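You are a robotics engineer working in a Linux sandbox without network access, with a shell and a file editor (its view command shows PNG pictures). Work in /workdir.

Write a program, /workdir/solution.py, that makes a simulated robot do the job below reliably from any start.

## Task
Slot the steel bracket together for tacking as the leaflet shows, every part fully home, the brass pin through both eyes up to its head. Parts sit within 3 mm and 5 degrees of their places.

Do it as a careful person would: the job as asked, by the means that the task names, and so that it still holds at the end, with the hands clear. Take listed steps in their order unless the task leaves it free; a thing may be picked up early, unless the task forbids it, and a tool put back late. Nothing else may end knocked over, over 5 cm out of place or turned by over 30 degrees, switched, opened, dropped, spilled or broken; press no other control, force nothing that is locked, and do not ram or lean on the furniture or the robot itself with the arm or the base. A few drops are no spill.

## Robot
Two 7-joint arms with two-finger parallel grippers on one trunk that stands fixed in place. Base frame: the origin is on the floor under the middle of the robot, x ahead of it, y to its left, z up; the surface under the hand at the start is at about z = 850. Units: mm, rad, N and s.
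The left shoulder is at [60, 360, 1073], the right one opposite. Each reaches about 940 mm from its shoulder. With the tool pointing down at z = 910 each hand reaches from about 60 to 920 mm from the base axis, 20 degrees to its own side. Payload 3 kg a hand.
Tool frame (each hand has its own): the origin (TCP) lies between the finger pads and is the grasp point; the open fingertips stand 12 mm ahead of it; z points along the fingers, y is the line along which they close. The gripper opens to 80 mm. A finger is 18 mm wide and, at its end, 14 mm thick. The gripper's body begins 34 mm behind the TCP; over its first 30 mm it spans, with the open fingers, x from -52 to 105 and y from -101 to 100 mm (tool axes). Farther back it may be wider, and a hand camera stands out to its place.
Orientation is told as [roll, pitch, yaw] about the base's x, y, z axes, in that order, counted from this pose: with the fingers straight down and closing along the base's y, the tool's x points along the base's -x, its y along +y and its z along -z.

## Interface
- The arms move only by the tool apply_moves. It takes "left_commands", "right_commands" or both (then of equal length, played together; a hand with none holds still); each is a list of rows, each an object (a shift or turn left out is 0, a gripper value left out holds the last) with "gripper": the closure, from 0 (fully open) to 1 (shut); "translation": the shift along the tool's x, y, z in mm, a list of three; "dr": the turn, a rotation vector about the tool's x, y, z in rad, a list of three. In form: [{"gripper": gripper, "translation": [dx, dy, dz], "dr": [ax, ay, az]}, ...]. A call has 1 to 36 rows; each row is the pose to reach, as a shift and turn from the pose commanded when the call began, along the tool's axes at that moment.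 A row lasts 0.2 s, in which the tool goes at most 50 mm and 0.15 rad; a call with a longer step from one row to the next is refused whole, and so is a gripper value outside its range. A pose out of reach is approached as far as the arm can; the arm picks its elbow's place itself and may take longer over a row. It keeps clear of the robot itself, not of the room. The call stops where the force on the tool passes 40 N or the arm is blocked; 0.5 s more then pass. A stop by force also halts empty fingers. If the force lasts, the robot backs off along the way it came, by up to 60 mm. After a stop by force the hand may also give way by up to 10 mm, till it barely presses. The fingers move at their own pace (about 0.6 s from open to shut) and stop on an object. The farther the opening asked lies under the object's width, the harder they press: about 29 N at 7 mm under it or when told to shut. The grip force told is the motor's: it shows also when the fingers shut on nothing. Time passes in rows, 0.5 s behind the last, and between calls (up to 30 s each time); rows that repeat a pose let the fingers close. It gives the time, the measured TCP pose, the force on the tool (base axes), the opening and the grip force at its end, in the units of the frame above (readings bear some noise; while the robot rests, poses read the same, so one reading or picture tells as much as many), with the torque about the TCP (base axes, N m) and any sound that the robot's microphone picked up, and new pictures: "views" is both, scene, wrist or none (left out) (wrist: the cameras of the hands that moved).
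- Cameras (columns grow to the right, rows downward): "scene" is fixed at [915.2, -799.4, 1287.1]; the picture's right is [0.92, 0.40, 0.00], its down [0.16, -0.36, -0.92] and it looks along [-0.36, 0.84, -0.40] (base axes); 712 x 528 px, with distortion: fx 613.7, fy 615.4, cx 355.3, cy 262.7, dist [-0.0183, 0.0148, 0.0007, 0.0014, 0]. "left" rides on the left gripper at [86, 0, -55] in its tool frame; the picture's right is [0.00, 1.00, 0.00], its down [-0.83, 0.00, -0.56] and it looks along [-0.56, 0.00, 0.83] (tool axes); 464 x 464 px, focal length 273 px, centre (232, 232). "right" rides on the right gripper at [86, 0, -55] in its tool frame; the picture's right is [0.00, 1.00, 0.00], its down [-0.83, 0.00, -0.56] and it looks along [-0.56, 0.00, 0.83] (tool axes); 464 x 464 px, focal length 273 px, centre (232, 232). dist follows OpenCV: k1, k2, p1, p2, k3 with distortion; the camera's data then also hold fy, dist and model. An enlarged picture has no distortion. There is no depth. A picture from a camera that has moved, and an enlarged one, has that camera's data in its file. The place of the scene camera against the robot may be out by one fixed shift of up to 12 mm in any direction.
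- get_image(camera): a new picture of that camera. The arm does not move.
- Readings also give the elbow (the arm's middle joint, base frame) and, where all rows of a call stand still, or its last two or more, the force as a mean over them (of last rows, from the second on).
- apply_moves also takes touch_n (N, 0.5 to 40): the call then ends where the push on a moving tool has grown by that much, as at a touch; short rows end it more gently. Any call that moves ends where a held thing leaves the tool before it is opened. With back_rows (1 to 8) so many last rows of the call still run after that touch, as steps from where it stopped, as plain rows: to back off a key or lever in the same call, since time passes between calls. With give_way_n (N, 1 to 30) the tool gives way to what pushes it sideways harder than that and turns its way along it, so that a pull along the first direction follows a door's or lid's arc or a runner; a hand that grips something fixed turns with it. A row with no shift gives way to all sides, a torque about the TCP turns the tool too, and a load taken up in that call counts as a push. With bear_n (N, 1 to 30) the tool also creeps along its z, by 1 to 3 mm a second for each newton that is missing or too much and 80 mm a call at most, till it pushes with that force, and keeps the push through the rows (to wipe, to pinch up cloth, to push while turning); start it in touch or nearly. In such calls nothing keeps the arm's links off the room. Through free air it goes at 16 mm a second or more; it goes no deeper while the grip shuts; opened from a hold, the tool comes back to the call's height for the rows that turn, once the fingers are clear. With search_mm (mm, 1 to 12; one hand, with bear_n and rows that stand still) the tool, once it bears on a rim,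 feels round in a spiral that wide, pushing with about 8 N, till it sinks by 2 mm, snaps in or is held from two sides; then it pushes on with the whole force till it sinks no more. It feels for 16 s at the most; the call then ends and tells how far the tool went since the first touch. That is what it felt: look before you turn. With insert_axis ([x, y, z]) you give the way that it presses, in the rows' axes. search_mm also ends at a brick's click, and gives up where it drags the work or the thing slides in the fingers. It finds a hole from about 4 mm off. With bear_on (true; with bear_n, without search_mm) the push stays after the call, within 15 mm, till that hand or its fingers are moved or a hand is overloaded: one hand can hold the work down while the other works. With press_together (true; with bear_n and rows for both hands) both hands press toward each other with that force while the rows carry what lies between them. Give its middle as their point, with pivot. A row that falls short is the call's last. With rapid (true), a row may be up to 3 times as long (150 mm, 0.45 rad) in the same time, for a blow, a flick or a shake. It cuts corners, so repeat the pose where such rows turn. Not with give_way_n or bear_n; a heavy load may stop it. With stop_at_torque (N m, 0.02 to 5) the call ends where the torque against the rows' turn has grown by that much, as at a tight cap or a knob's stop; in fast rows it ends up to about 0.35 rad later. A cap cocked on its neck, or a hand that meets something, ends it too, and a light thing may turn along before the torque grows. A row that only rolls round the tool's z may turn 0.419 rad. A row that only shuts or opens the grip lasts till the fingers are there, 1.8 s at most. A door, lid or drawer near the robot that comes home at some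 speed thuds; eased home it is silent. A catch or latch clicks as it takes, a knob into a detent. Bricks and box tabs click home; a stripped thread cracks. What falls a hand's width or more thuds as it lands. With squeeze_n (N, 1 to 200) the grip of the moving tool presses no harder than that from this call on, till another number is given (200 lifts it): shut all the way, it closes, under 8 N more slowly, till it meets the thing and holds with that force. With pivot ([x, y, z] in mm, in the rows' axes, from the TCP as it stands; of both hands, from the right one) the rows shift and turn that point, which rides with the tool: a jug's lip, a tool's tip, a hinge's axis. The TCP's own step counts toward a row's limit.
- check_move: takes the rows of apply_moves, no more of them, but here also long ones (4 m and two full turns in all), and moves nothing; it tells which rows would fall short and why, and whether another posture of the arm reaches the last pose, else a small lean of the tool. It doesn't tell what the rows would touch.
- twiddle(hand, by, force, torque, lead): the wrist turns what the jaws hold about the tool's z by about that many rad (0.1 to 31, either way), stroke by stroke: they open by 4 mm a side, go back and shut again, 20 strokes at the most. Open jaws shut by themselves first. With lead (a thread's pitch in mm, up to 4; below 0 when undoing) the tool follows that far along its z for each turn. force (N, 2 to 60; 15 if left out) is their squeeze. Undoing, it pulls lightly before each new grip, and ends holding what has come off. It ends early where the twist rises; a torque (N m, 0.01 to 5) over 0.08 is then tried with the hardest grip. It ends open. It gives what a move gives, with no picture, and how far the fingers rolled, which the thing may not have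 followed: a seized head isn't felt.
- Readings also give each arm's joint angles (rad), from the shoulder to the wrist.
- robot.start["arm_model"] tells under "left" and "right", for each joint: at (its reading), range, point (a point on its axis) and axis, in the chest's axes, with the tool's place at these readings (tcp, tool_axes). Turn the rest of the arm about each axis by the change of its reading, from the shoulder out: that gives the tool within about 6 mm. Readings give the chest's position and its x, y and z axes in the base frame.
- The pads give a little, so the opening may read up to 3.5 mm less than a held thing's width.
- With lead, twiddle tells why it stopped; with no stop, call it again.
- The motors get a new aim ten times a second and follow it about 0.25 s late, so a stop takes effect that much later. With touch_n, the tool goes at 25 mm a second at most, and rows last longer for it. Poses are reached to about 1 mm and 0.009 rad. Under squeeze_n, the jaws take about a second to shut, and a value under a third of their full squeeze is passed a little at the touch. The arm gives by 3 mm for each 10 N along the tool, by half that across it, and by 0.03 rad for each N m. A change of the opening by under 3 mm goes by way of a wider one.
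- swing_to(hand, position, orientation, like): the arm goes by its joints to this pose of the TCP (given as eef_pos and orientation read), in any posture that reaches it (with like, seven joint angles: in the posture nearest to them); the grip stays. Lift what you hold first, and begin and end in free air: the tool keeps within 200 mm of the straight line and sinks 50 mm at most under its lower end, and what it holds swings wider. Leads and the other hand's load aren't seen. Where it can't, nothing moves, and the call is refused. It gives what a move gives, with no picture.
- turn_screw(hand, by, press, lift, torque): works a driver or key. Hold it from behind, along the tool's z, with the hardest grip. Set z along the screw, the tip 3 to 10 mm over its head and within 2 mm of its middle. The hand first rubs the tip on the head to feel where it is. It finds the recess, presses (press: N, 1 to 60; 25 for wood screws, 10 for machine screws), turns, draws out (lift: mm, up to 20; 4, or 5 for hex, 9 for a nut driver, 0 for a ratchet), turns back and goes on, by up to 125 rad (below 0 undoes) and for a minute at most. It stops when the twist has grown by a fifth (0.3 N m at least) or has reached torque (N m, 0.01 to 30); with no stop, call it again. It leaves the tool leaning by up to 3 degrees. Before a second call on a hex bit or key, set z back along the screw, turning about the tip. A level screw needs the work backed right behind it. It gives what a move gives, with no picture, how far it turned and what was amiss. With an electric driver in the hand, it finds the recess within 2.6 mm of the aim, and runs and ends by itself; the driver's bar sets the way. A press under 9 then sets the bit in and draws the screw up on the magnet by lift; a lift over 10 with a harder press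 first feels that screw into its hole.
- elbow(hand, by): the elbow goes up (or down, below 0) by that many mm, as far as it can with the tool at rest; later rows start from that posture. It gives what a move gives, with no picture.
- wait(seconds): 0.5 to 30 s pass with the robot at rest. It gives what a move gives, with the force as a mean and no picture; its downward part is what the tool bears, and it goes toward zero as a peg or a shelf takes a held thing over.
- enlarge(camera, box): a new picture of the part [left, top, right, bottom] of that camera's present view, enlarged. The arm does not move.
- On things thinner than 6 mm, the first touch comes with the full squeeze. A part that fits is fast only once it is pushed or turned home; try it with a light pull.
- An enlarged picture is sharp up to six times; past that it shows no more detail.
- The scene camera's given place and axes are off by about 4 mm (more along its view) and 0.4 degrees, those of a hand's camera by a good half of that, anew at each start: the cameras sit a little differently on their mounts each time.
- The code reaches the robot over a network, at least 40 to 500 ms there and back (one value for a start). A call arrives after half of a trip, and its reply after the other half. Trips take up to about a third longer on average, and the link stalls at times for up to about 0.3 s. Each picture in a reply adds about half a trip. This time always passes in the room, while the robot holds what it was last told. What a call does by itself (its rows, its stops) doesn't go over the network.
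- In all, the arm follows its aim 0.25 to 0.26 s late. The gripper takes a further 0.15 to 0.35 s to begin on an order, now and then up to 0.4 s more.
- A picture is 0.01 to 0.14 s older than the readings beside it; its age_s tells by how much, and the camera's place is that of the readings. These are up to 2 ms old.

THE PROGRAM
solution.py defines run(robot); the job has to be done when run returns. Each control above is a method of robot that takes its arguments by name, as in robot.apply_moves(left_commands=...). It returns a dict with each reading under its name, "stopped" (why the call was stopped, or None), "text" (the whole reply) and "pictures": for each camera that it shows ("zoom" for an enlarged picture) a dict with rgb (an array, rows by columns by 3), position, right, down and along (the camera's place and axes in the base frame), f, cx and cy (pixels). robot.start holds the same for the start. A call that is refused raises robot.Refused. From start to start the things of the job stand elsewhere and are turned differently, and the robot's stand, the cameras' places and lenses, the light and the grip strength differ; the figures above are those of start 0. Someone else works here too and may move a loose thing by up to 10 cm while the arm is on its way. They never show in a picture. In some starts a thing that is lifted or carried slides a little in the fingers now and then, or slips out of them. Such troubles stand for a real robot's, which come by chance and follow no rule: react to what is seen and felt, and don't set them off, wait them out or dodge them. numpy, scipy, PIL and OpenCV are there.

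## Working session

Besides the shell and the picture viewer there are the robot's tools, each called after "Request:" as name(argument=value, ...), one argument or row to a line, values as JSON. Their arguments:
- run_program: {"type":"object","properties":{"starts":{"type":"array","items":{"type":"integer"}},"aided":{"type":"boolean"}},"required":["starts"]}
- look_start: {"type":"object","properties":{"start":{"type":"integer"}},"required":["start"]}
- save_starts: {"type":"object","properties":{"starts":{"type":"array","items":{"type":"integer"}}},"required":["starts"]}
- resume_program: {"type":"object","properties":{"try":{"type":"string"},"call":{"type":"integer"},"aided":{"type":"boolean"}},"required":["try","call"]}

Start 0 reads:
time_s: 0.0
left_eef_pos: [624.4, 245.3, 1176.7]
left_orientation: [0.0, 0.0, 0.0]
left_wrist_force: [-0.9, 0.1, 0.4]
left_wrist_torque: [0.01, 0.02, -0.01]
left_finger_gap: 80.0
left_grip_force: 0.0
left_joint angles: [0.11, 0.04, 0.093, 1.747, -0.003, 1.354, 0.204]
left_elbow: [148.8, 343.1, 1385.3]
right_eef_pos: [624.6, -291.7, 1096.3]
right_orientation: [0.0, 0.0, 0.0]
right_wrist_force: [-0.5, -0.2, -0.7]
right_wrist_torque: [-0.03, 0.02, -0.03]
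right_finger_gap: 80.0
right_grip_force: 0.1
right_joint angles: [0.08, 0.044, 0.04, 1.948, -0.002, 1.148, 0.122]
right_elbow: [155.5, -347.1, 1387.4]
chest position: [0.1, 0.0, 1073.0]
chest axes: [[1.0, 0.0002, 0.0], [-0.0002, 1.0, 0.0], [0.0, 0.0, 1.0]]
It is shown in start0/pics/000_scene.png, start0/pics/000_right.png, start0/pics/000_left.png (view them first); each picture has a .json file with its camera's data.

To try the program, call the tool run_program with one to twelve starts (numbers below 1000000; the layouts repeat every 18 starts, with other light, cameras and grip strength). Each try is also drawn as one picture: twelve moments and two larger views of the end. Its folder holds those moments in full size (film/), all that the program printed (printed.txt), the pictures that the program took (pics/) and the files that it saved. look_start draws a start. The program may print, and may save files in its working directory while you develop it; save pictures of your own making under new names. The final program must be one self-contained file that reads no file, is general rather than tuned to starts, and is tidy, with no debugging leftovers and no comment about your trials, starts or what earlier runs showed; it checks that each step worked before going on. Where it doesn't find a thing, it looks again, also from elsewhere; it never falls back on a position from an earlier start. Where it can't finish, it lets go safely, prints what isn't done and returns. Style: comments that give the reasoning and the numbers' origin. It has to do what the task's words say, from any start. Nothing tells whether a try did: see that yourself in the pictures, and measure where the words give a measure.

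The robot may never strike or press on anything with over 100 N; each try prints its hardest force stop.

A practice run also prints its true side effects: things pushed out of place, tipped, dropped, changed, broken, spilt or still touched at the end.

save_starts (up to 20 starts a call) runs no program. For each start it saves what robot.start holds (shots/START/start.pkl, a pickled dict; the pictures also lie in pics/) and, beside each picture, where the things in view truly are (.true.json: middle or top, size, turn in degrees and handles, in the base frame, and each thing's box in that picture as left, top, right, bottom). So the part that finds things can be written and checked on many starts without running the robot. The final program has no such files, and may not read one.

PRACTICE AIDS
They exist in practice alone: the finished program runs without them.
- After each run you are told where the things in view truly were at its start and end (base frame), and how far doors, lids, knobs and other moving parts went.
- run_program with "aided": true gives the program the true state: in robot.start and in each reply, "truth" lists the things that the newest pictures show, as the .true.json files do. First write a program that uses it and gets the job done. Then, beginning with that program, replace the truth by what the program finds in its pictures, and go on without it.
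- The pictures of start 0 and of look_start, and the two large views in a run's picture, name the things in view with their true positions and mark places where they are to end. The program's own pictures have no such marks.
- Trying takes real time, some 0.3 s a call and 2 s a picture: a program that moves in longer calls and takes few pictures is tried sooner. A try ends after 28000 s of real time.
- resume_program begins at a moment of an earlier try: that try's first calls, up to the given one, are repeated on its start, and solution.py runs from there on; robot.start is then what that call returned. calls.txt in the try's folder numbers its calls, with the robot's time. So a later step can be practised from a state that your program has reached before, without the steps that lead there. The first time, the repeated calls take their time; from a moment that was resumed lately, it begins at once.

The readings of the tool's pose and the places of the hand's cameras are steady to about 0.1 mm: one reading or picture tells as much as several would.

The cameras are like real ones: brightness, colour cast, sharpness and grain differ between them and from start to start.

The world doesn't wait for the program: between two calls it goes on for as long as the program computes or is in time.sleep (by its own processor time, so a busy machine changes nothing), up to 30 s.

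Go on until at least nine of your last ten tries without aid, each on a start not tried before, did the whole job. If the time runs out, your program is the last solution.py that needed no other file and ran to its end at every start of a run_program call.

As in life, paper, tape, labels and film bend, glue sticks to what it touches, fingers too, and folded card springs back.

```bash
cd /workdir; ls -laR . | head -50; cat start0/pics/*.json; nproc; free -g; python3 -c "import cv2, scipy, numpy; print(cv2.__version__, scipy.__version__, numpy.__version__)"
```

```text
.:
total 16
drwxr-xr-x  4 agent agent 4096 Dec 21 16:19 .
drwxr-xr-x 22 root  root  4096 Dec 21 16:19 ..
drwxr-xr-x  2 agent agent 4096 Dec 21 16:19 pics
drwxr-xr-x  3 agent agent 4096 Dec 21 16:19 start0

./pics:
total 8
drwxr-xr-x 2 agent agent 4096 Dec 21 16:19 .
drwxr-xr-x 4 agent agent 4096 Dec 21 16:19 ..

./start0:
total 12
drwxr-xr-x 3 agent agent 4096 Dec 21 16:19 .
drwxr-xr-x 4 agent agent 4096 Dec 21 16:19 ..
drwxr-xr-x 2 agent agent 4096 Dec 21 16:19 pics

./start0/pics:
total 1152
drwxr-xr-x 2 agent agent   4096 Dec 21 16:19 .
drwxr-xr-x 3 agent agent   4096 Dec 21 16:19 ..
-rw-r--r-- 1 agent agent    194 Jan  1  1970 000_left.json
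-rw-r--r-- 1 agent agent 334808 Jan  1  1970 000_left.png
-rw-r--r-- 1 agent agent    194 Jan  1  1970 000_right.json
-rw-r--r-- 1 agent agent 292626 Jan  1  1970 000_right.png
-rw-r--r-- 1 agent agent    273 Jan  1  1970 000_scene.json
-rw-r--r-- 1 agent agent 527136 Jan  1  1970 000_scene.png
{"position": [537.8, 244.5, 1231.2], "right": [-0.0009, 1.0, -0.0001], "down": [0.8269, 0.0008, 0.5623], "along": [0.5623, 0.0004, -0.8269], "f": 273.2, "cx": 232.0, "cy": 232.0, "age_s": 0.045}{"position": [539.0, -292.8, 1150.0], "right": [-0.0006, 1.0, 0.0002], "down": [0.8268, 0.0003, 0.5626], "along": [0.5626, 0.0005, -0.8268], "f": 273.2, "cx": 232.0, "cy": 232.0, "age_s": 0.041}{"position": [915.2, -799.4, 1287.1], "right": [0.9183, 0.396, 0.0], "down": [0.1569, -0.3638, -0.9182], "along": [-0.3636, 0.8431, -0.3961], "f": 613.7, "cx": 355.3, "cy": 262.7, "fy": 615.4, "dist": [-0.0183, 0.0148, 0.0007, 0.0014, 0], "model": "radial", "age_s": 0.027}2
               total        used        free      shared  buff/cache   available
Mem:               3           0           3           0           0           3
Swap:              0           0           0
4.12.0 1.16.1 2.3.5
```

View /workdir/start0/pics/000_scene.png

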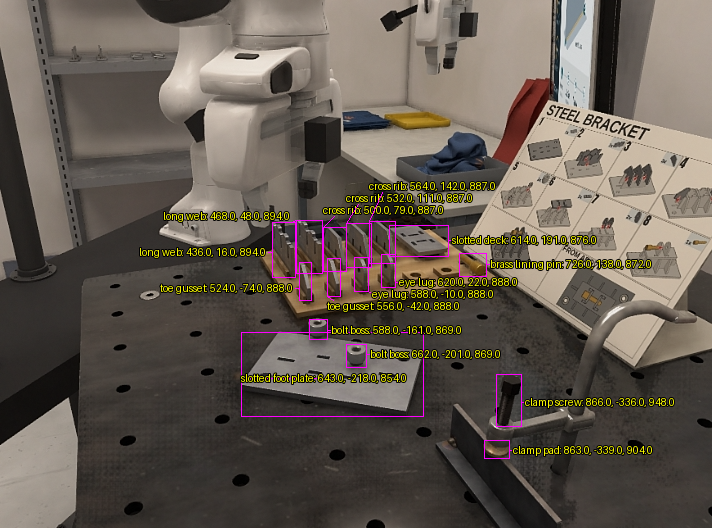

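View /workdir/start0/pics/000_right.png

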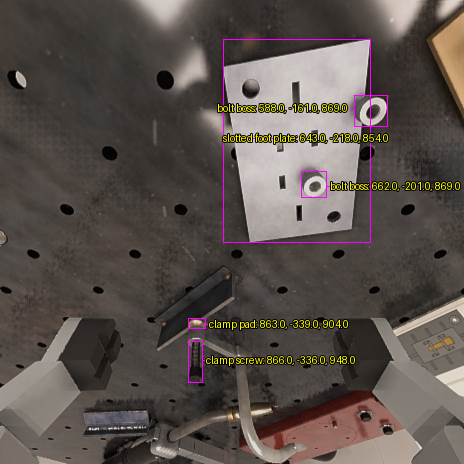

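View /workdir/start0/pics/000_left.png

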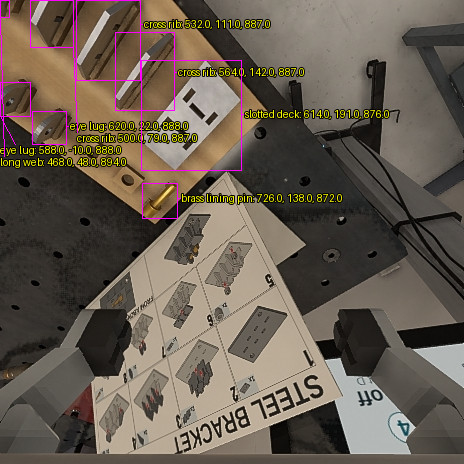

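Request:
save_starts(
  starts=[0,1,2,3,4,5,6,7,8,9,10,11,12,13,14,15,16,17],
)

```text
shots/0: start.pkl, pics/000_scene.true.json, pics/000_right.true.json, pics/000_left.true.json
shots/1: start.pkl, pics/000_scene.true.json, pics/000_right.true.json, pics/000_left.true.json
shots/2: start.pkl, pics/000_scene.true.json, pics/000_right.true.json, pics/000_left.true.json
shots/3: start.pkl, pics/000_scene.true.json, pics/000_right.true.json, pics/000_left.true.json
shots/4: start.pkl, pics/000_scene.true.json, pics/000_right.true.json, pics/000_left.true.json
shots/5: start.pkl, pics/000_scene.true.json, pics/000_right.true.json, pics/000_left.true.json
shots/6: start.pkl, pics/000_scene.true.json, pics/000_right.true.json, pics/000_left.true.json
shots/7: start.pkl, pics/000_scene.true.json, pics/000_right.true.json, pics/000_left.true.json
shots/8: start.pkl, pics/000_scene.true.json, pics/000_right.true.json, pics/000_left.true.json
shots/9: start.pkl, pics/000_scene.true.json, pics/000_right.true.json, pics/000_left.true.json
shots/10: start.pkl, pics/000_scene.true.json, pics/000_right.true.json, pics/000_left.true.json
shots/11: start.pkl, pics/000_scene.true.json, pics/000_right.true.json, pics/000_left.true.json
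shots/12: start.pkl, pics/000_scene.true.json, pics/000_right.true.json, pics/000_left.true.json
shots/13: start.pkl, pics/000_scene.true.json, pics/000_right.true.json, pics/000_left.true.json
shots/14: start.pkl, pics/000_scene.true.json, pics/000_right.true.json, pics/000_left.true.json
shots/15: start.pkl, pics/000_scene.true.json, pics/000_right.true.json, pics/000_left.true.json
shots/16: start.pkl, pics/000_scene.true.json, pics/000_right.true.json, pics/000_left.true.json
shots/17: start.pkl, pics/000_scene.true.json, pics/000_right.true.json, pics/000_left.true.json
```

```bash
cd /workdir; ls -R shots/0; cat shots/0/pics/000_scene.true.json; echo; python3 -c "
import pickle
d=pickle.load(open('shots/0/start.pkl','rb'))
for k,v in d.items():
    if k=='pictures':
        for c,p in v.items(): print(c,{a:(b if a!='rgb' else b.shape) for a,b in p.items()})
    else: print(k,v)
"
```

```text
shots/0:
pics
start.pkl

shots/0/pics:
000_left.json
000_left.png
000_left.true.json
000_right.json
000_right.png
000_right.true.json
000_scene.json
000_scene.png
000_scene.true.json
{"time_s": 0.0, "things": [{"name": "slotted foot plate", "centre": [643.0, -218.0, 854.0], "size": [200.0, 130.0, 8.0], "yaw": 9.0, "tilt": 0, "foot_top_z": [850.0, 858.0], "box": [241, 332, 423, 416]}, {"name": "long web", "centre": [436.0, 16.0, 894.0], "size": [120.0, 6.0, 65.0], "yaw": -45.0, "tilt": 0, "foot_top_z": [862.0, 927.0], "box": [272, 222, 295, 277]}, {"name": "toe gusset", "centre": [524.0, -74.0, 888.0], "size": [40.0, 6.0, 52.0], "yaw": -45.0, "tilt": 0, "foot_top_z": [862.0, 913.0], "box": [299, 262, 311, 300]}, {"name": "eye lug", "centre": [588.0, -10.0, 888.0], "size": [40.0, 6.0, 52.0], "yaw": -45.0, "tilt": 0, "foot_top_z": [862.0, 913.0], "box": [354, 257, 368, 291]}, {"name":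 "bolt boss", "centre": [662.0, -201.0, 869.0], "size": [24.0, 24.0, 22.0], "yaw": -106.0, "tilt": 0, "foot_top_z": [858.0, 880.0], "box": [346, 344, 366, 367]}, {"name": "long web", "centre": [468.0, 48.0, 894.0], "size": [120.0, 6.0, 65.0], "yaw": -45.0, "tilt": 0, "foot_top_z": [862.0, 927.0], "box": [296, 220, 322, 273]}, {"name": "toe gusset", "centre": [556.0, -42.0, 888.0], "size": [40.0, 6.0, 52.0], "yaw": -45.0, "tilt": 0, "foot_top_z": [862.0, 913.0], "box": [327, 258, 340, 296]}, {"name": "eye lug", "centre": [620.0, 22.0, 888.0], "size": [40.0, 6.0, 52.0], "yaw": -45.0, "tilt": 0, "foot_top_z": [862.0, 913.0], "box": [381, 254, 395, 287]}, {"name": "bolt boss", "centre": [588.0, -161.0, 869.0], "size": [24.0, 24.0, 22.0], "yaw": -64.0, "tilt": 0, "foot_top_z": [858.0, 880.0], "box": [309, 319, 327, 339]}, {"name": "cross rib", "centre": [500.0, 79.0, 887.0], "size": [104.0, 6.0, 50.0], "yaw": -45.0, "tilt": 0, "foot_top_z": [862.0, 912.0], "box": [323, 227, 346, 271]}, {"name": "cross rib", "centre": [532.0, 111.0, 887.0], "size": [104.0, 6.0, 50.0], "yaw": -45.0, "tilt": 0, "foot_top_z": [862.0, 912.0], "box": [346, 223, 371, 267]}, {"name": "cross rib", "centre": [564.0, 142.0, 887.0], "size": [104.0, 6.0, 50.0], "yaw": -45.0, "tilt": 0, "foot_top_z": [862.0, 912.0], "box": [369, 221, 395, 263]}, {"name": "slotted deck", "centre": [614.0, 191.0, 876.0], "size": [124.0, 56.0, 8.0], "yaw": -45.0, "tilt": 0, "foot_top_z": [872.0, 880.0], "box": [389, 225, 448, 256]}, {"name": "brass lining pin", "centre": [726.0, 138.0, 872.0], "size": [20.0, 20.0, 67.0], "yaw": 45.0, "tilt": 90, "foot_top_z": [862.0, 882.0], "box": [459, 253, 486, 276]}, {"name": "clamp screw", "centre": [866.0, -336.0, 948.0], "handles": [[868.0, -334.0, 969.0]], "moves": "turns", "axis": [0.07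, 0.07, 0.99], "pivot": [867.0, -335.0, 951.0], "now": -240.0, "shut_open": [-1440.0, 1440.0], "box": [496, 374, 521, 426]}, {"name": "clamp pad", "centre": [863.0, -339.0, 904.0], "moves": "slides", "axis": [0.07, 0.07, 0.99], "now": -1.2, "shut_open": [-7.0, 7.0], "box": [484, 440, 509, 458]}]}
stopped None
text time_s: 0.0
left_eef_pos: [624.4, 245.3, 1176.7]
left_orientation: [0.0, 0.0, 0.0]
left_wrist_force: [-0.9, 0.1, 0.4]
left_wrist_torque: [0.01, 0.02, -0.01]
left_finger_gap: 80.0
left_grip_force: 0.0
left_joint angles: [0.11, 0.04, 0.093, 1.747, -0.003, 1.354, 0.204]
left_elbow: [148.8, 343.1, 1385.3]
right_eef_pos: [624.6, -291.7, 1096.3]
right_orientation: [0.0, 0.0, 0.0]
right_wrist_force: [-0.5, -0.2, -0.7]
right_wrist_torque: [-0.03, 0.02, -0.03]
right_finger_gap: 80.0
right_grip_force: 0.1
right_joint angles: [0.08, 0.044, 0.04, 1.948, -0.002, 1.148, 0.122]
right_elbow: [155.5, -347.1, 1387.4]
chest position: [0.1, 0.0, 1073.0]
chest axes: [[1.0, 0.0002, 0.0], [-0.0002, 1.0, 0.0], [0.0, 0.0, 1.0]]
time_s 0.0
left_eef_pos [624.4, 245.3, 1176.7]
left_orientation [0.0, 0.0, 0.0]
left_wrist_force [-0.9, 0.1, 0.4]
left_wrist_torque [0.01, 0.02, -0.01]
left_finger_gap 80.0
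left_grip_force 0.0
left_joint angles [0.11, 0.04, 0.093, 1.747, -0.003, 1.354, 0.204]
left_elbow [148.8, 343.1, 1385.3]
right_eef_pos [624.6, -291.7, 1096.3]
right_orientation [0.0, 0.0, 0.0]
right_wrist_force [-0.5, -0.2, -0.7]
right_wrist_torque [-0.03, 0.02, -0.03]
right_finger_gap 80.0
right_grip_force 0.1
right_joint angles [0.08, 0.044, 0.04, 1.948, -0.002, 1.148, 0.122]
right_elbow [155.5, -347.1, 1387.4]
chest position [0.1, 0.0, 1073.0]
chest axes [[1.0, 0.0002, 0.0], [-0.0002, 1.0, 0.0], [0.0, 0.0, 1.0]]
scene {'position': array([ 915.2, -799.4, 1287.1]), 'right': array([0.9183, 0.396 , 0.    ]), 'down': array([ 0.1569, -0.3638, -0.9182]), 'along': array([-0.3636,  0.8431, -0.3961]), 'f': 613.7, 'cx': 355.3, 'cy': 262.7, 'fy': 615.4, 'dist': array([-0.0183,  0.0148,  0.0007,  0.0014,  0.    ]), 'model': 'radial', 'age_s': 0.027, 'rgb': (528, 712, 3)}
right {'position': array([ 539. , -292.8, 1150. ]), 'right': array([-6.e-04,  1.e+00,  2.e-04]), 'down': array([8.268e-01, 3.000e-04, 5.626e-01]), 'along': array([ 5.626e-01,  5.000e-04, -8.268e-01]), 'f': 273.2, 'cx': 232.0, 'cy': 232.0, 'age_s': 0.041, 'rgb': (464, 464, 3)}
left {'position': array([ 537.8,  244.5, 1231.2]), 'right': array([-9.e-04,  1.e+00, -1.e-04]), 'down': array([8.269e-01, 8.000e-04, 5.623e-01]), 'along': array([ 5.623e-01,  4.000e-04, -8.269e-01]), 'f': 273.2, 'cx': 232.0, 'cy': 232.0, 'age_s': 0.045, 'rgb': (464, 464, 3)}
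arm_model {'left': {'at': [0.1103, 0.04067, 0.09233, 1.74638, -0.00384, 1.35472, 0.20351], 'range': [[-2.86234, 2.86234], [-1.72788, 1.72788], [-2.86234, 2.86234], [0.10472, 3.03687], [-2.86234, 2.86234], [-0.57596, 3.12414], [-3.64774, 2.07694]], 'point': [[60.0, 360.0, 0.0], [60.0, 360.0, 0.0], [72.8, 358.6, 315.7], [153.5, 342.0, 312.4], [538.2, 263.0, 310.6], [538.2, 263.0, 310.6], [624.4, 245.2, 203.6]], 'axis': [[0.0, 0.0, -1.0], [0.11, 0.9939, 0.0], [-0.0404, 0.0045, -0.9992], [0.2012, 0.9795, -0.0037], [-0.9566, 0.1973, 0.2145], [0.202, 0.9794, 0.0], [0.0, 0.0, 1.0]], 'slides': [False, False, False, False, False, False, False], 'tcp': [624.4, 245.2, 103.6], 'tool_axes': [[-1.0, -0.0002, 0.0], [-0.0002, 1.0, 0.0], [0.0, 0.0, -1.0]]}, 'right': {'at': [0.08063, 0.04416, 0.04032, 1.94814, -0.00192, 1.14912, 0.12147], 'range': [[-2.86234, 2.86234], [-1.72788, 1.72788], [-2.86234, 2.86234], [0.10472, 3.03687], [-2.86234, 2.86234], [-0.57596, 3.12414], [-3.64774, 2.07694]], 'point': [[60.0, -360.0, 0.0], [60.0, -360.0, 0.0], [73.9, -358.9, 315.7], [155.7, -348.9, 312.1], [537.1, -302.5, 230.2], [537.1, -302.5, 230.2], [624.4, -291.8, 123.2]], 'axis': [[0.0, 0.0, 1.0], [-0.0805, 0.9968, 0.0], [0.044, 0.0036, 0.999], [-0.1206, 0.9927, 0.0018], [0.9057, 0.1107, -0.4091], [-0.1214, 0.9926, 0.0], [0.0001, 0.0, -1.0]], 'slides': [False, False, False, False, False, False, False], 'tcp': [624.4, -291.8, 23.2], 'tool_axes': [[-1.0, -0.0002, -0.0001], [-0.0002, 1.0, 0.0], [0.0001, 0.0, -1.0]]}}
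```

```bash
cd /workdir; python3 -c "
import cv2,numpy as np
for g in range(3):
    ims=[cv2.imread(f'shots/{i}/pics/000_scene.png') for i in range(g*6,g*6+6)]
    for i,im in enumerate(ims): cv2.putText(im,str(g*6+i),(10,30),0,1,(0,255,255),2)
    m=np.vstack([np.hstack(ims[0:2]),np.hstack(ims[2:4]),np.hstack(ims[4:6])])
    cv2.imwrite(f'pics/m{g}.png',m)
"
```

```text
(no output)
```

View /workdir/pics/m0.png

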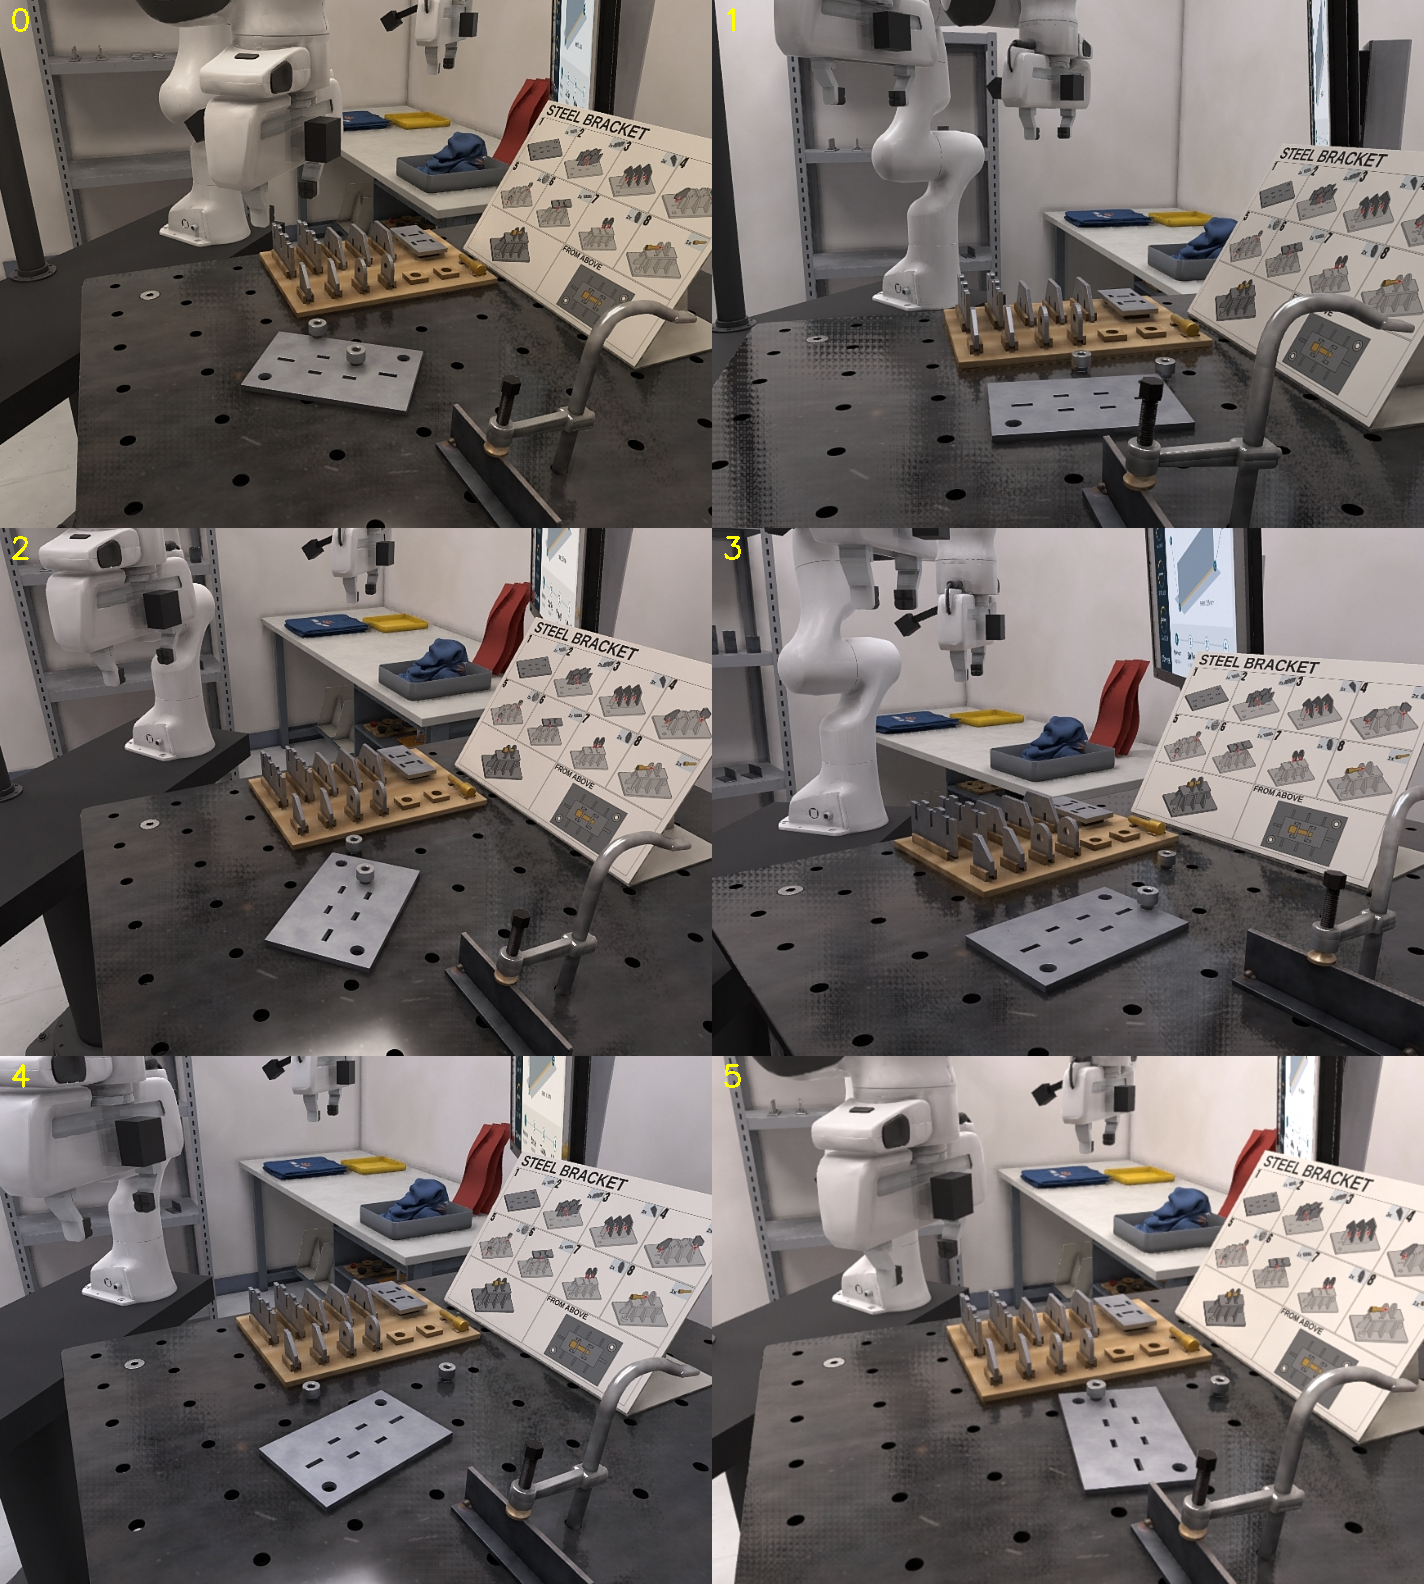

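View /workdir/pics/m1.png

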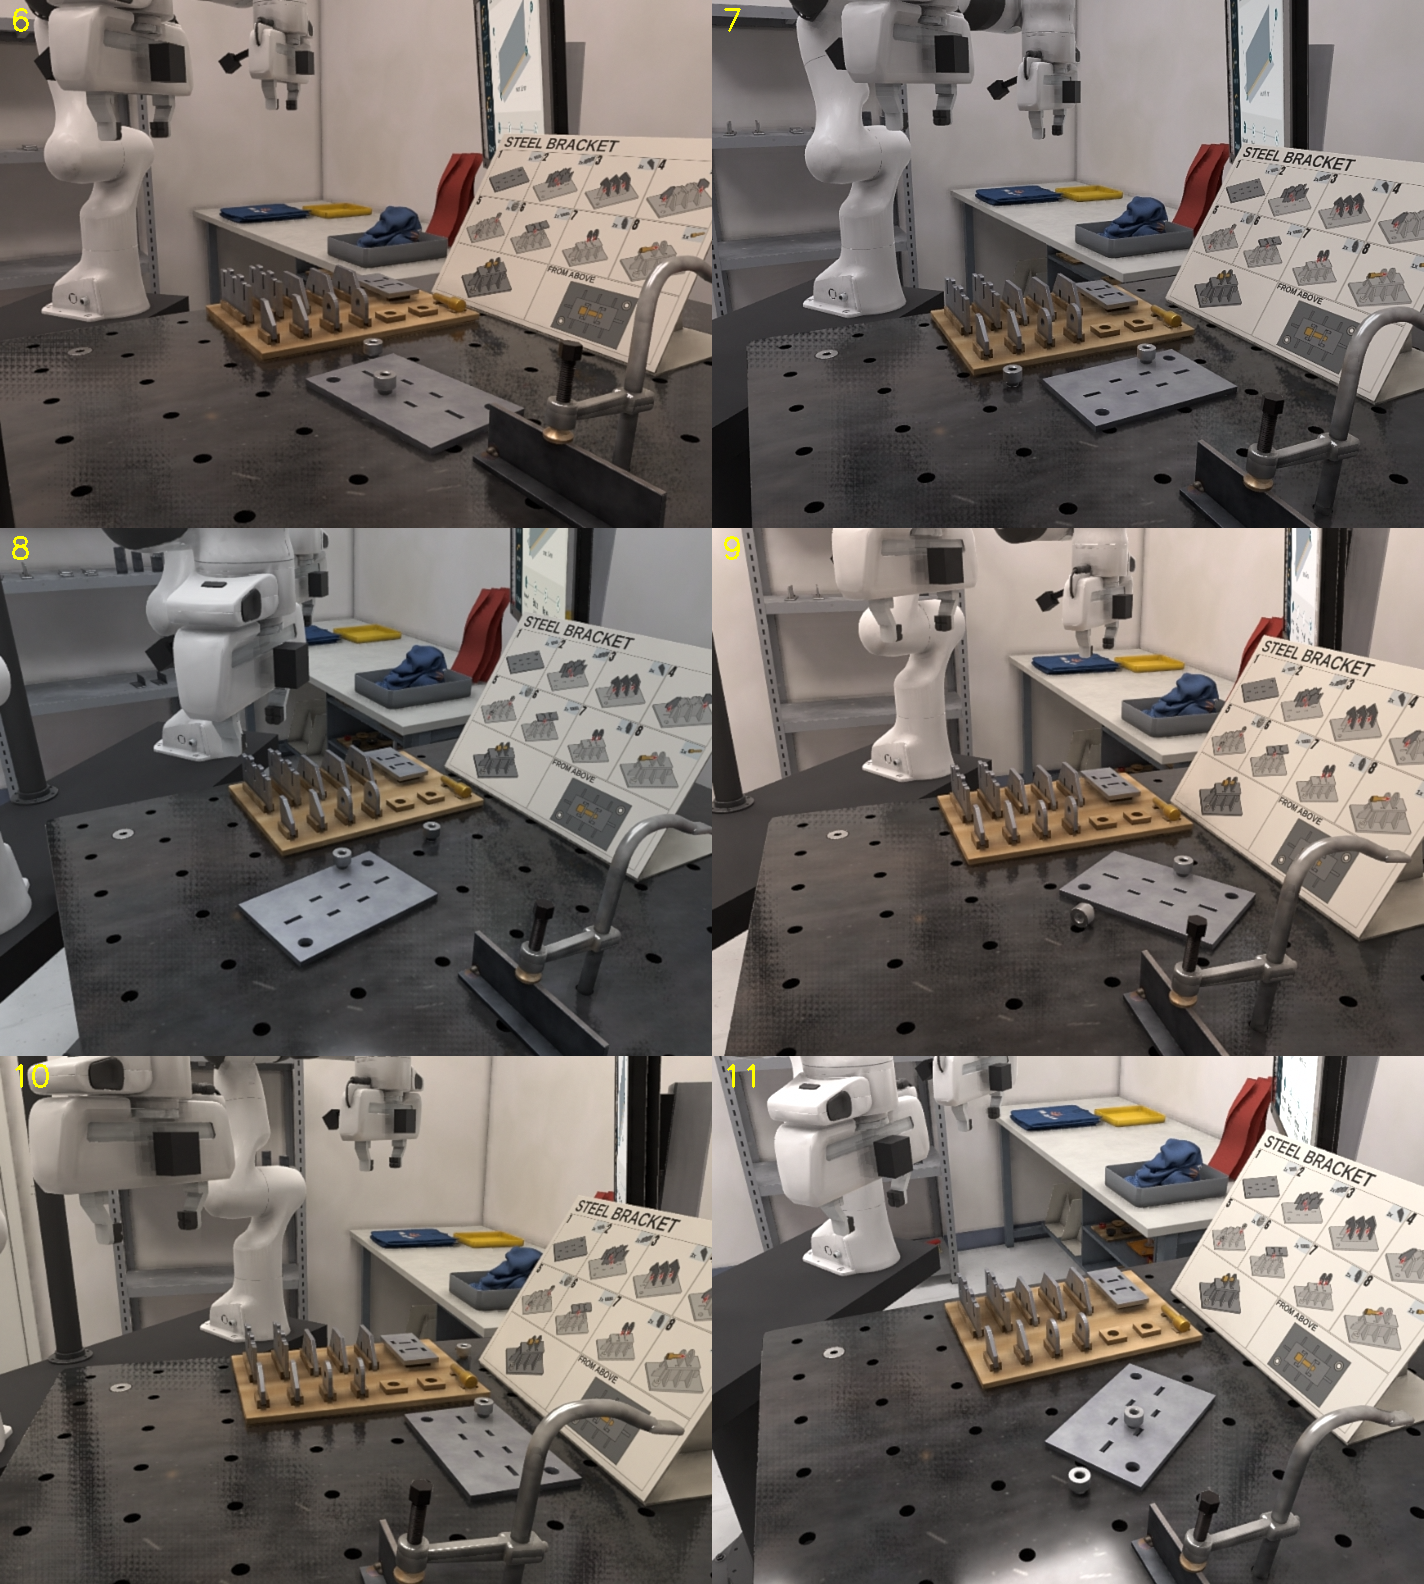

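View /workdir/pics/m2.png

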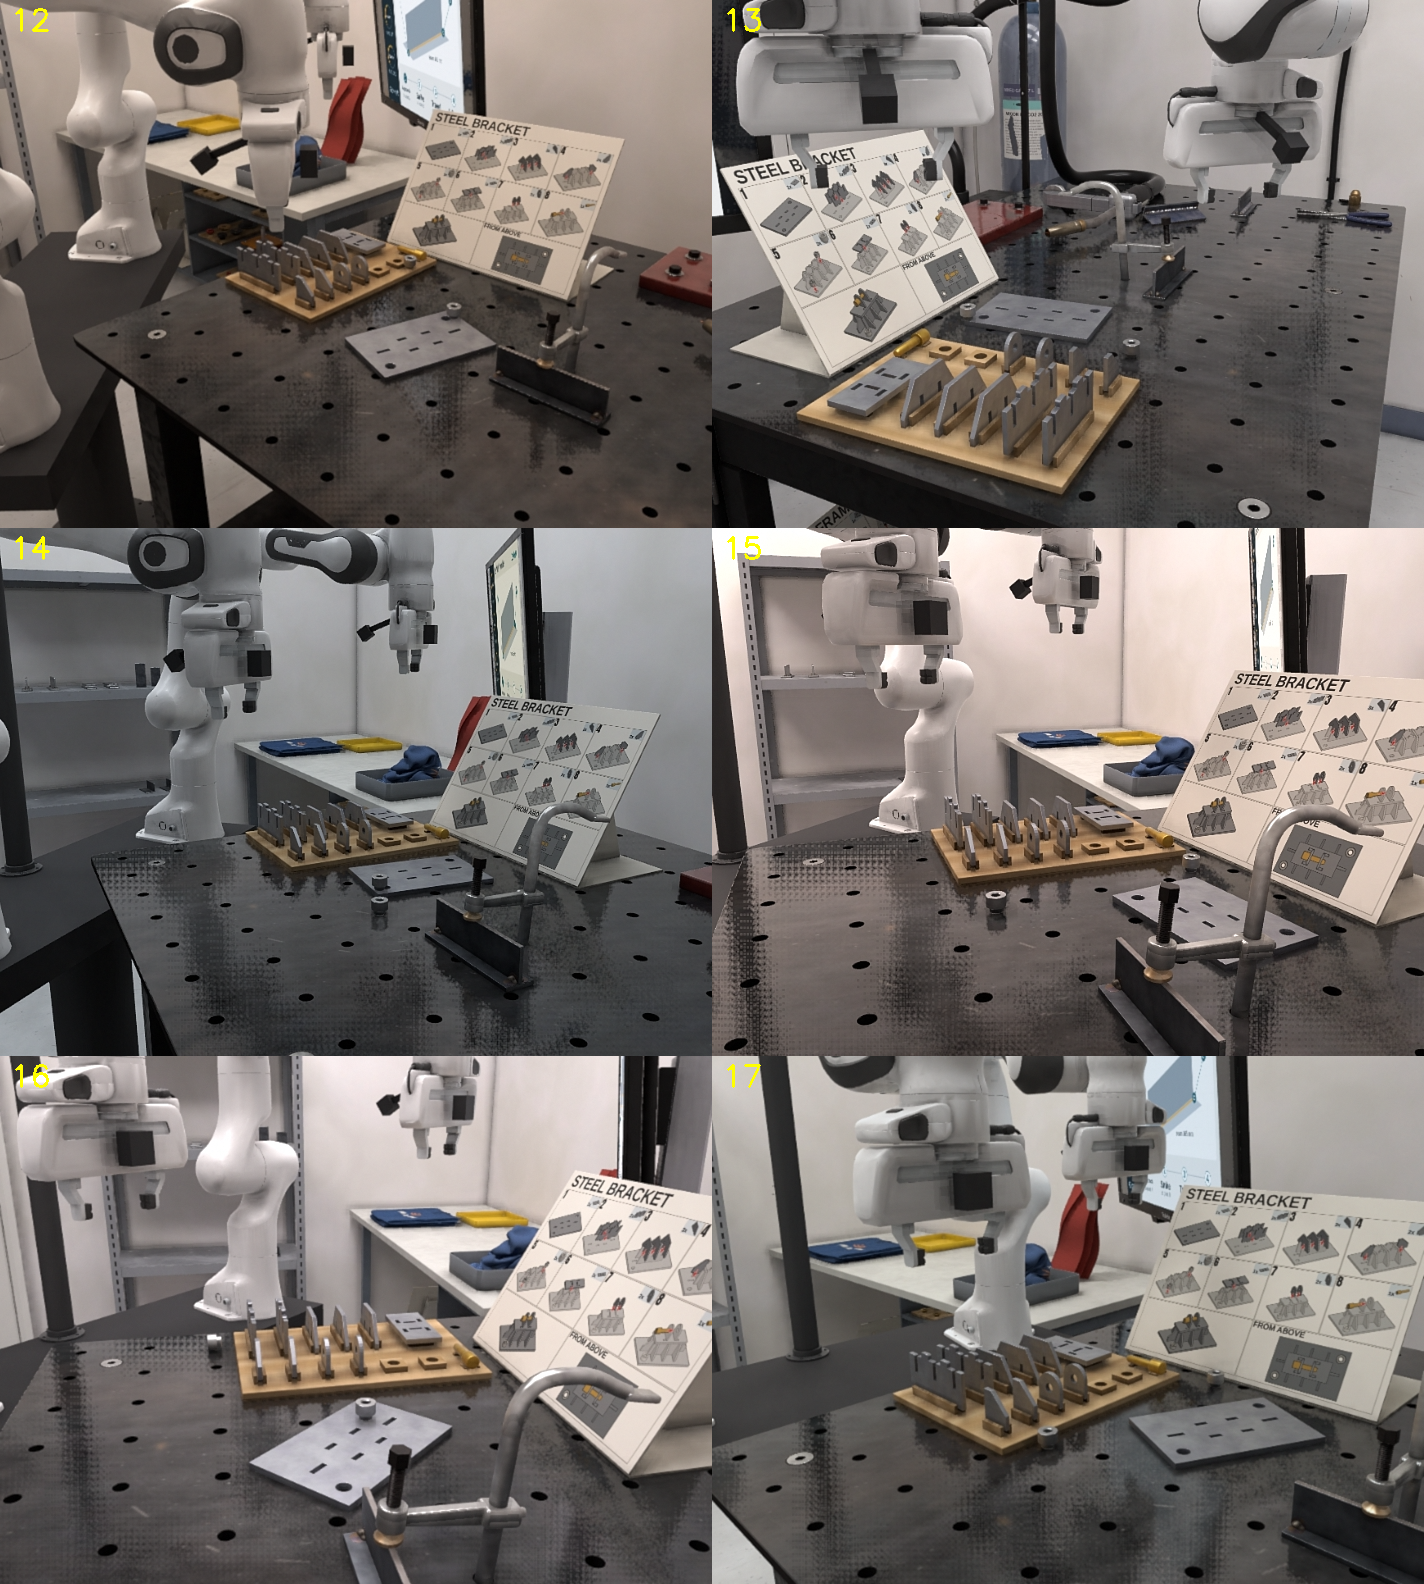

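```bash
cd /workdir; cat > lst.py <<'E'
import json,sys,pickle,numpy as np
for s in map(int,sys.argv[1:]):
    T={}
    for c in ['scene','left','right']:
        for t in json.load(open(f'shots/{s}/pics/000_{c}.true.json'))['things']:
            T[(t['name'],tuple(t['centre']))]=t
    d=pickle.load(open(f'shots/{s}/start.pkl','rb'))
    out=[f'{s}:']
    for (n,c),t in sorted(T.items()):
        if n in('slotted foot plate','bolt boss','slotted deck','clamp screw') or n not in ('long web','toe gusset','eye lug','cross rib','brass lining pin','clamp pad'):
            out.append(f"{n.split()[-1]}{[int(v) for v in c]} y{t.get('yaw')} t{t.get('tilt')};")
    print(' '.join(out), 'L',d['left_eef_pos'],'R',d['right_eef_pos'], d['right_orientation'], d['chest position'])
E
python3 lst.py $(seq 0 17)
```

```text
0: boss[588, -161, 869] y-64.0 t0; boss[662, -201, 869] y-106.0 t0; screw[866, -336, 948] yNone tNone; deck[614, 191, 876] y-45.0 t0; plate[643, -218, 854] y9.0 t0; L [624.4, 245.3, 1176.7] R [624.6, -291.7, 1096.3] [0.0, 0.0, 0.0] [0.1, 0.0, 1073.0]
1: boss[696, -93, 861] y76.0 t0; boss[793, -64, 861] y19.0 t0; board[605, 32, 862] y-45.0 t0; deck[647, 138, 876] y-45.0 t0; plate[752, -189, 854] y-141.0 t0; L [522.2, 112.5, 1133.3] R [498.0, -227.2, 1176.6] [0.0, 0.0, 0.0] [0.1, 0.0, 1073.1]
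2: boss[687, -106, 861] y23.0 t0; boss[732, -182, 869] y-35.0 t0; board[640, 67, 862] y-45.0 t0; deck[682, 173, 876] y-45.0 t0; plate[727, -230, 854] y89.0 t0; L [576.7, 230.3, 1160.7] R [477.0, -244.7, 1144.5] [0.0, 0.0, 0.0] [-0.1, -0.1, 1073.0]
3: boss[683, -265, 869] y-160.0 t0; boss[708, -115, 861] y-64.0 t0; board[525, -45, 862] y-44.0 t0; deck[565, 61, 876] y-44.0 t0; plate[613, -326, 854] y-132.0 t0; L [409.2, 31.8, 1094.2] R [454.0, -405.5, 1193.5] [0.0, 0.0, 0.0] [0.1, -0.1, 1072.9]
4: boss[684, -114, 861] y102.0 t0; boss[850, -4, 861] y153.0 t0; screw[972, -300, 948] yNone tNone; board[675, 103, 862] y-45.0 t0; deck[718, 209, 876] y-45.0 t0; plate[775, -192, 854] y59.0 t0; L [563.2, 268.0, 1182.6] R [584.3, -323.3, 1159.0] [0.0, 0.0, 0.0] [-0.2, 0.2, 1072.9]
5: boss[713, -63, 869] y6.0 t0; boss[851, 28, 861] y146.0 t0; screw[902, -300, 948] yNone tNone; board[616, 83, 862] y-45.0 t0; deck[659, 189, 876] y-45.0 t0; plate[773, -119, 854] y123.0 t0; L [597.2, 221.7, 1137.2] R [610.2, -258.4, 1088.6] [0.0, 0.0, 0.0] [-0.3, -0.1, 1073.0]
6: boss[728, -76, 861] y59.0 t0; boss[768, -195, 869] y67.0 t0; board[642, 80, 862] y-47.0 t0; deck[688, 185, 876] y-47.0 t0; plate[792, -188, 854] y-38.0 t0; L [501.7, 235.9, 1167.4] R [503.4, -208.7, 1133.0] [0.0, 0.0, 0.0] [0.1, 0.0, 1073.3]
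7: boss[601, -110, 861] y-94.0 t0; boss[748, -9, 869] y74.0 t0; board[588, 95, 862] y-47.0 t0; deck[634, 200, 876] y-47.0 t0; plate[751, -70, 854] y47.0 t0; L [511.6, 268.0, 1136.3] R [518.7, -154.7, 1175.5] [0.0, 0.0, 0.0] [0.1, 0.0, 1073.0]
8: boss[587, -254, 869] y47.0 t0; boss[680, -133, 861] y-130.0 t0; screw[831, -442, 948] yNone tNone; board[534, -39, 862] y-45.0 t0; deck[576, 67, 876] y-45.0 t0; plate[607, -323, 854] y-124.0 t0; L [406.6, 56.0, 1106.5] R [541.5, -380.2, 1086.5] [0.0, 0.0, 0.0] [0.1, -0.1, 1073.0]
9: boss[744, -233, 862] y-7.0 t90; boss[816, -89, 869] y86.0 t0; leaflet[942, 77, 983] y-44.0 t0; board[583, 27, 862] y-44.0 t0; deck[623, 134, 876] y-44.0 t0; plate[800, -143, 854] y-9.0 t0; L [577.9, 180.8, 1093.5] R [532.4, -220.4, 1167.4] [0.0, 0.0, 0.0] [-0.2, 0.1, 1073.2]
10: boss[658, 175, 861] y-148.0 t0; boss[775, -35, 869] y157.0 t0; screw[866, -406, 948] yNone tNone; board[554, -5, 862] y-43.0 t0; deck[592, 103, 876] y-43.0 t0; plate[804, -104, 854] y138.0 t0; L [505.4, 159.6, 1161.2] R [565.5, -368.4, 1132.2] [0.0, 0.0, 0.0] [0.0, -0.0, 1072.9]
11: boss[827, -217, 861] y169.0 t0; boss[849, -100, 869] y-148.0 t0; board[675, 103, 862] y-45.0 t0; deck[718, 209, 876] y-45.0 t0; plate[846, -83, 854] y79.0 t0; L [470.3, 216.9, 1129.4] R [545.5, -155.3, 1110.8] [0.0, 0.0, 0.0] [-0.0, 0.0, 1073.0]
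12: boss[721, -66, 873] y58.0 t5; boss[775, -263, 869] y111.0 t0; screw[866, -477, 948] yNone tNone; board[574, -59, 862] y-46.0 t0; deck[618, 46, 876] y-46.0 t0; plate[709, -338, 854] y-154.0 t0; L [569.5, 120.0, 1173.9] R [507.4, -416.8, 1107.5] [0.0, 0.0, 0.0] [-0.2, 0.0, 1073.0]
13: boss[694, -165, 861] y62.0 t0; boss[881, 29, 869] y109.0 t0; screw[937, -336, 948] yNone tNone; board[634, 68, 862] y-43.0 t0; deck[672, 175, 876] y-43.0 t0; plate[865, -82, 854] y-129.0 t0; L [494.9, 167.1, 1168.7] R [621.4, -272.8, 1093.4] [0.0, 0.0, 0.0] [-0.1, -0.1, 1073.1]
14: boss[698, -172, 869] y-78.0 t0; boss[719, -245, 861] y81.0 t0; leaflet[905, 156, 983] y-45.0 t0; board[567, 81, 862] y-45.0 t0; deck[609, 187, 876] y-45.0 t0; plate[739, -78, 854] y-141.0 t0; L [641.7, 238.7, 1175.4] R [494.7, -229.0, 1134.2] [0.0, 0.0, 0.0] [-0.1, 0.2, 1072.7]
15: boss[585, -221, 861] y-132.0 t0; boss[759, 11, 861] y-80.0 t0; screw[831, -371, 948] yNone tNone; board[534, 32, 862] y-45.0 t0; deck[576, 138, 876] y-45.0 t0; plate[817, -142, 854] y-36.0 t0; L [477.3, 215.6, 1187.7] R [472.3, -225.4, 1122.8] [0.0, 0.0, 0.0] [0.1, 0.1, 1072.8]
16: boss[370, -88, 862] y-45.0 t90; boss[698, -176, 869] y111.0 t0; leaflet[905, 85, 983] y-45.0 t0; board[569, -4, 862] y-45.0 t0; deck[612, 103, 876] y-45.0 t0; plate[721, -233, 854] y-94.0 t0; L [591.6, 207.3, 1142.3] R [428.9, -287.4, 1102.1] [0.0, 0.0, 0.0] [-0.0, -0.0, 1073.0]
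17: boss[686, -77, 861] y51.0 t0; boss[718, 226, 861] y-88.0 t0; leaflet[730, 350, 983] y0.0 t0; board[549, 37, 862] y0.0 t0; deck[504, 142, 876] y0.0 t0; plate[814, 102, 854] y64.0 t0; L [523.2, 223.1, 1105.9] R [634.7, -162.0, 1093.9] [0.0, 0.0, 0.0] [-0.3, -0.1, 1072.9]
```

```bash
cd /workdir; cat > solution.py <<'E'
import numpy as np, cv2
def run(robot):
    def sv(n,r):
        p=r['pictures']['zoom']
        print(n,p['rgb'].shape,{k:v for k,v in p.items() if k!='rgb'})
    for box in ([440,120,712,370],[470,135,590,235],[580,140,700,240],[440,180,560,280],[560,190,690,290],[420,240,520,310],[530,255,650,345],[170,250,330,380],[290,250,480,360]):
        r=robot.enlarge(camera='scene',box=box); sv(str(box),r)
    print(r['text'])
E
```

```text
(no output)
```

Request:
run_program(
  starts=[3],
)

```text
start 3: the program ran to its end; ended at 1 s after 9 calls; force stops 0; side effects: none; picture: runs/002_start3/film.png
truly, at the start (base frame, mm): slotted foot plate middle [613.0, -326.0, 854.0], turned -132.0 degrees; long web middle [391.0, -118.0, 894.0], turned -44.0 degrees; toe gusset middle [482.0, -206.0, 888.0], turned -44.0 degrees; eye lug middle [544.0, -140.0, 888.0], turned -44.0 degrees; bolt boss middle [683.0, -265.0, 869.0], turned -160.0 degrees; long web middle [423.0, -86.0, 894.0], turned -44.0 degrees; toe gusset middle [513.0, -173.0, 888.0], turned -44.0 degrees; eye lug middle [575.0, -108.0, 888.0], turned -44.0 degrees; bolt boss middle [708.0, -115.0, 861.0], turned -64.0 degrees; cross rib middle [454.0, -53.0, 887.0], turned -44.0 degrees; cross rib middle [485.0, -21.0, 887.0], turned -44.0 degrees; cross rib middle [517.0, 11.0, 887.0], turned -44.0 degrees; slotted deck middle [565.0, 61.0, 876.0], turned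 -44.0 degrees; brass lining pin middle [678.0, 10.0, 872.0], turned 46.0 degrees; plate rack board middle [525.0, -45.0, 862.0], turned -44.0 degrees
truly, at the end (base frame, mm): slotted foot plate middle [613.0, -326.0, 854.0], turned -132.0 degrees; long web middle [391.0, -118.0, 894.0], turned -44.0 degrees; toe gusset middle [482.0, -206.0, 888.0], turned -44.0 degrees; eye lug middle [544.0, -140.0, 888.0], turned -44.0 degrees; bolt boss middle [683.0, -265.0, 869.0], turned -160.0 degrees; long web middle [423.0, -86.0, 894.0], turned -44.0 degrees; toe gusset middle [513.0, -173.0, 888.0], turned -44.0 degrees; eye lug middle [575.0, -108.0, 888.0], turned -44.0 degrees; bolt boss middle [708.0, -115.0, 861.0], turned -64.0 degrees; cross rib middle [454.0, -53.0, 887.0], turned -44.0 degrees; cross rib middle [485.0, -21.0, 887.0], turned -44.0 degrees; cross rib middle [517.0, 11.0, 887.0], turned -44.0 degrees; slotted deck middle [565.0, 61.0, 876.0], turned -44.0 degrees; brass lining pin middle [678.0, 10.0, 872.0], turned 46.0 degrees; plate rack board middle [525.0, -45.0, 862.0], turned -44.0 degrees
[440, 120, 712, 370] (526, 712, 3) {'position': array([ 674. , -985.9, 1185.4]), 'right': array([0.9934, 0.115 , 0.    ]), 'down': array([ 0.029 , -0.251 , -0.9676]), 'along': array([-0.1112,  0.9611, -0.2526]), 'f': 1451.5, 'cx': -53.3, 'cy': 300.5, 'age_s': 0.023}
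[470, 135, 590, 235] (526, 712, 3) {'position': array([ 674. , -985.9, 1185.4]), 'right': array([0.9934, 0.115 , 0.    ]), 'down': array([ 0.029 , -0.251 , -0.9676]), 'along': array([-0.1112,  0.9611, -0.2526]), 'f': 3628.1, 'cx': -563.4, 'cy': 671.1, 'age_s': 0.033}
[580, 140, 700, 240] (526, 712, 3) {'position': array([ 674. , -985.9, 1185.4]), 'right': array([0.9934, 0.115 , 0.    ]), 'down': array([ 0.029 , -0.251 , -0.9676]), 'along': array([-0.1112,  0.9611, -0.2526]), 'f': 3622.1, 'cx': -1141.0, 'cy': 645.0, 'age_s': 0.033}
[440, 180, 560, 280] (526, 712, 3) {'position': array([ 674. , -985.9, 1185.4]), 'right': array([0.9934, 0.115 , 0.    ]), 'down': array([ 0.029 , -0.251 , -0.9676]), 'along': array([-0.1112,  0.9611, -0.2526]), 'f': 3637.1, 'cx': -407.2, 'cy': 435.2, 'age_s': 0.033}
[560, 190, 690, 290] (526, 712, 3) {'position': array([ 674. , -985.9, 1185.4]), 'right': array([0.9934, 0.115 , 0.    ]), 'down': array([ 0.029 , -0.251 , -0.9676]), 'along': array([-0.1112,  0.9611, -0.2526]), 'f': 3628.1, 'cx': -1063.9, 'cy': 382.8, 'age_s': 0.034}
[420, 240, 520, 310] (526, 712, 3) {'position': array([ 674. , -985.9, 1185.4]), 'right': array([0.9934, 0.115 , 0.    ]), 'down': array([ 0.029 , -0.251 , -0.9676]), 'along': array([-0.1112,  0.9611, -0.2526]), 'f': 4911.2, 'cx': -460.7, 'cy': 175.7, 'age_s': 0.024}
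[530, 255, 650, 345] (526, 712, 3) {'position': array([ 674. , -985.9, 1185.4]), 'right': array([0.9934, 0.115 , 0.    ]), 'down': array([ 0.029 , -0.251 , -0.9676]), 'along': array([-0.1112,  0.9611, -0.2526]), 'f': 4038.2, 'cx': -1018.8, 'cy': 45.4, 'age_s': 0.037}
[170, 250, 330, 380] (526, 712, 3) {'position': array([ 674. , -985.9, 1185.4]), 'right': array([0.9934, 0.115 , 0.    ]), 'down': array([ 0.029 , -0.251 , -0.9676]), 'along': array([-0.1112,  0.9611, -0.2526]), 'f': 2793.2, 'cx': 783.2, 'cy': 51.3, 'age_s': 0.038}
[290, 250, 480, 360] (526, 712, 3) {'position': array([ 674. , -985.9, 1185.4]), 'right': array([0.9934, 0.115 , 0.    ]), 'down': array([ 0.029 , -0.251 , -0.9676]), 'along': array([-0.1112,  0.9611, -0.2526]), 'f': 2584.8, 'cx': 244.8, 'cy': 104.9, 'age_s': 0.028}
3.75 times; it has an f, cx and cy of its own
```

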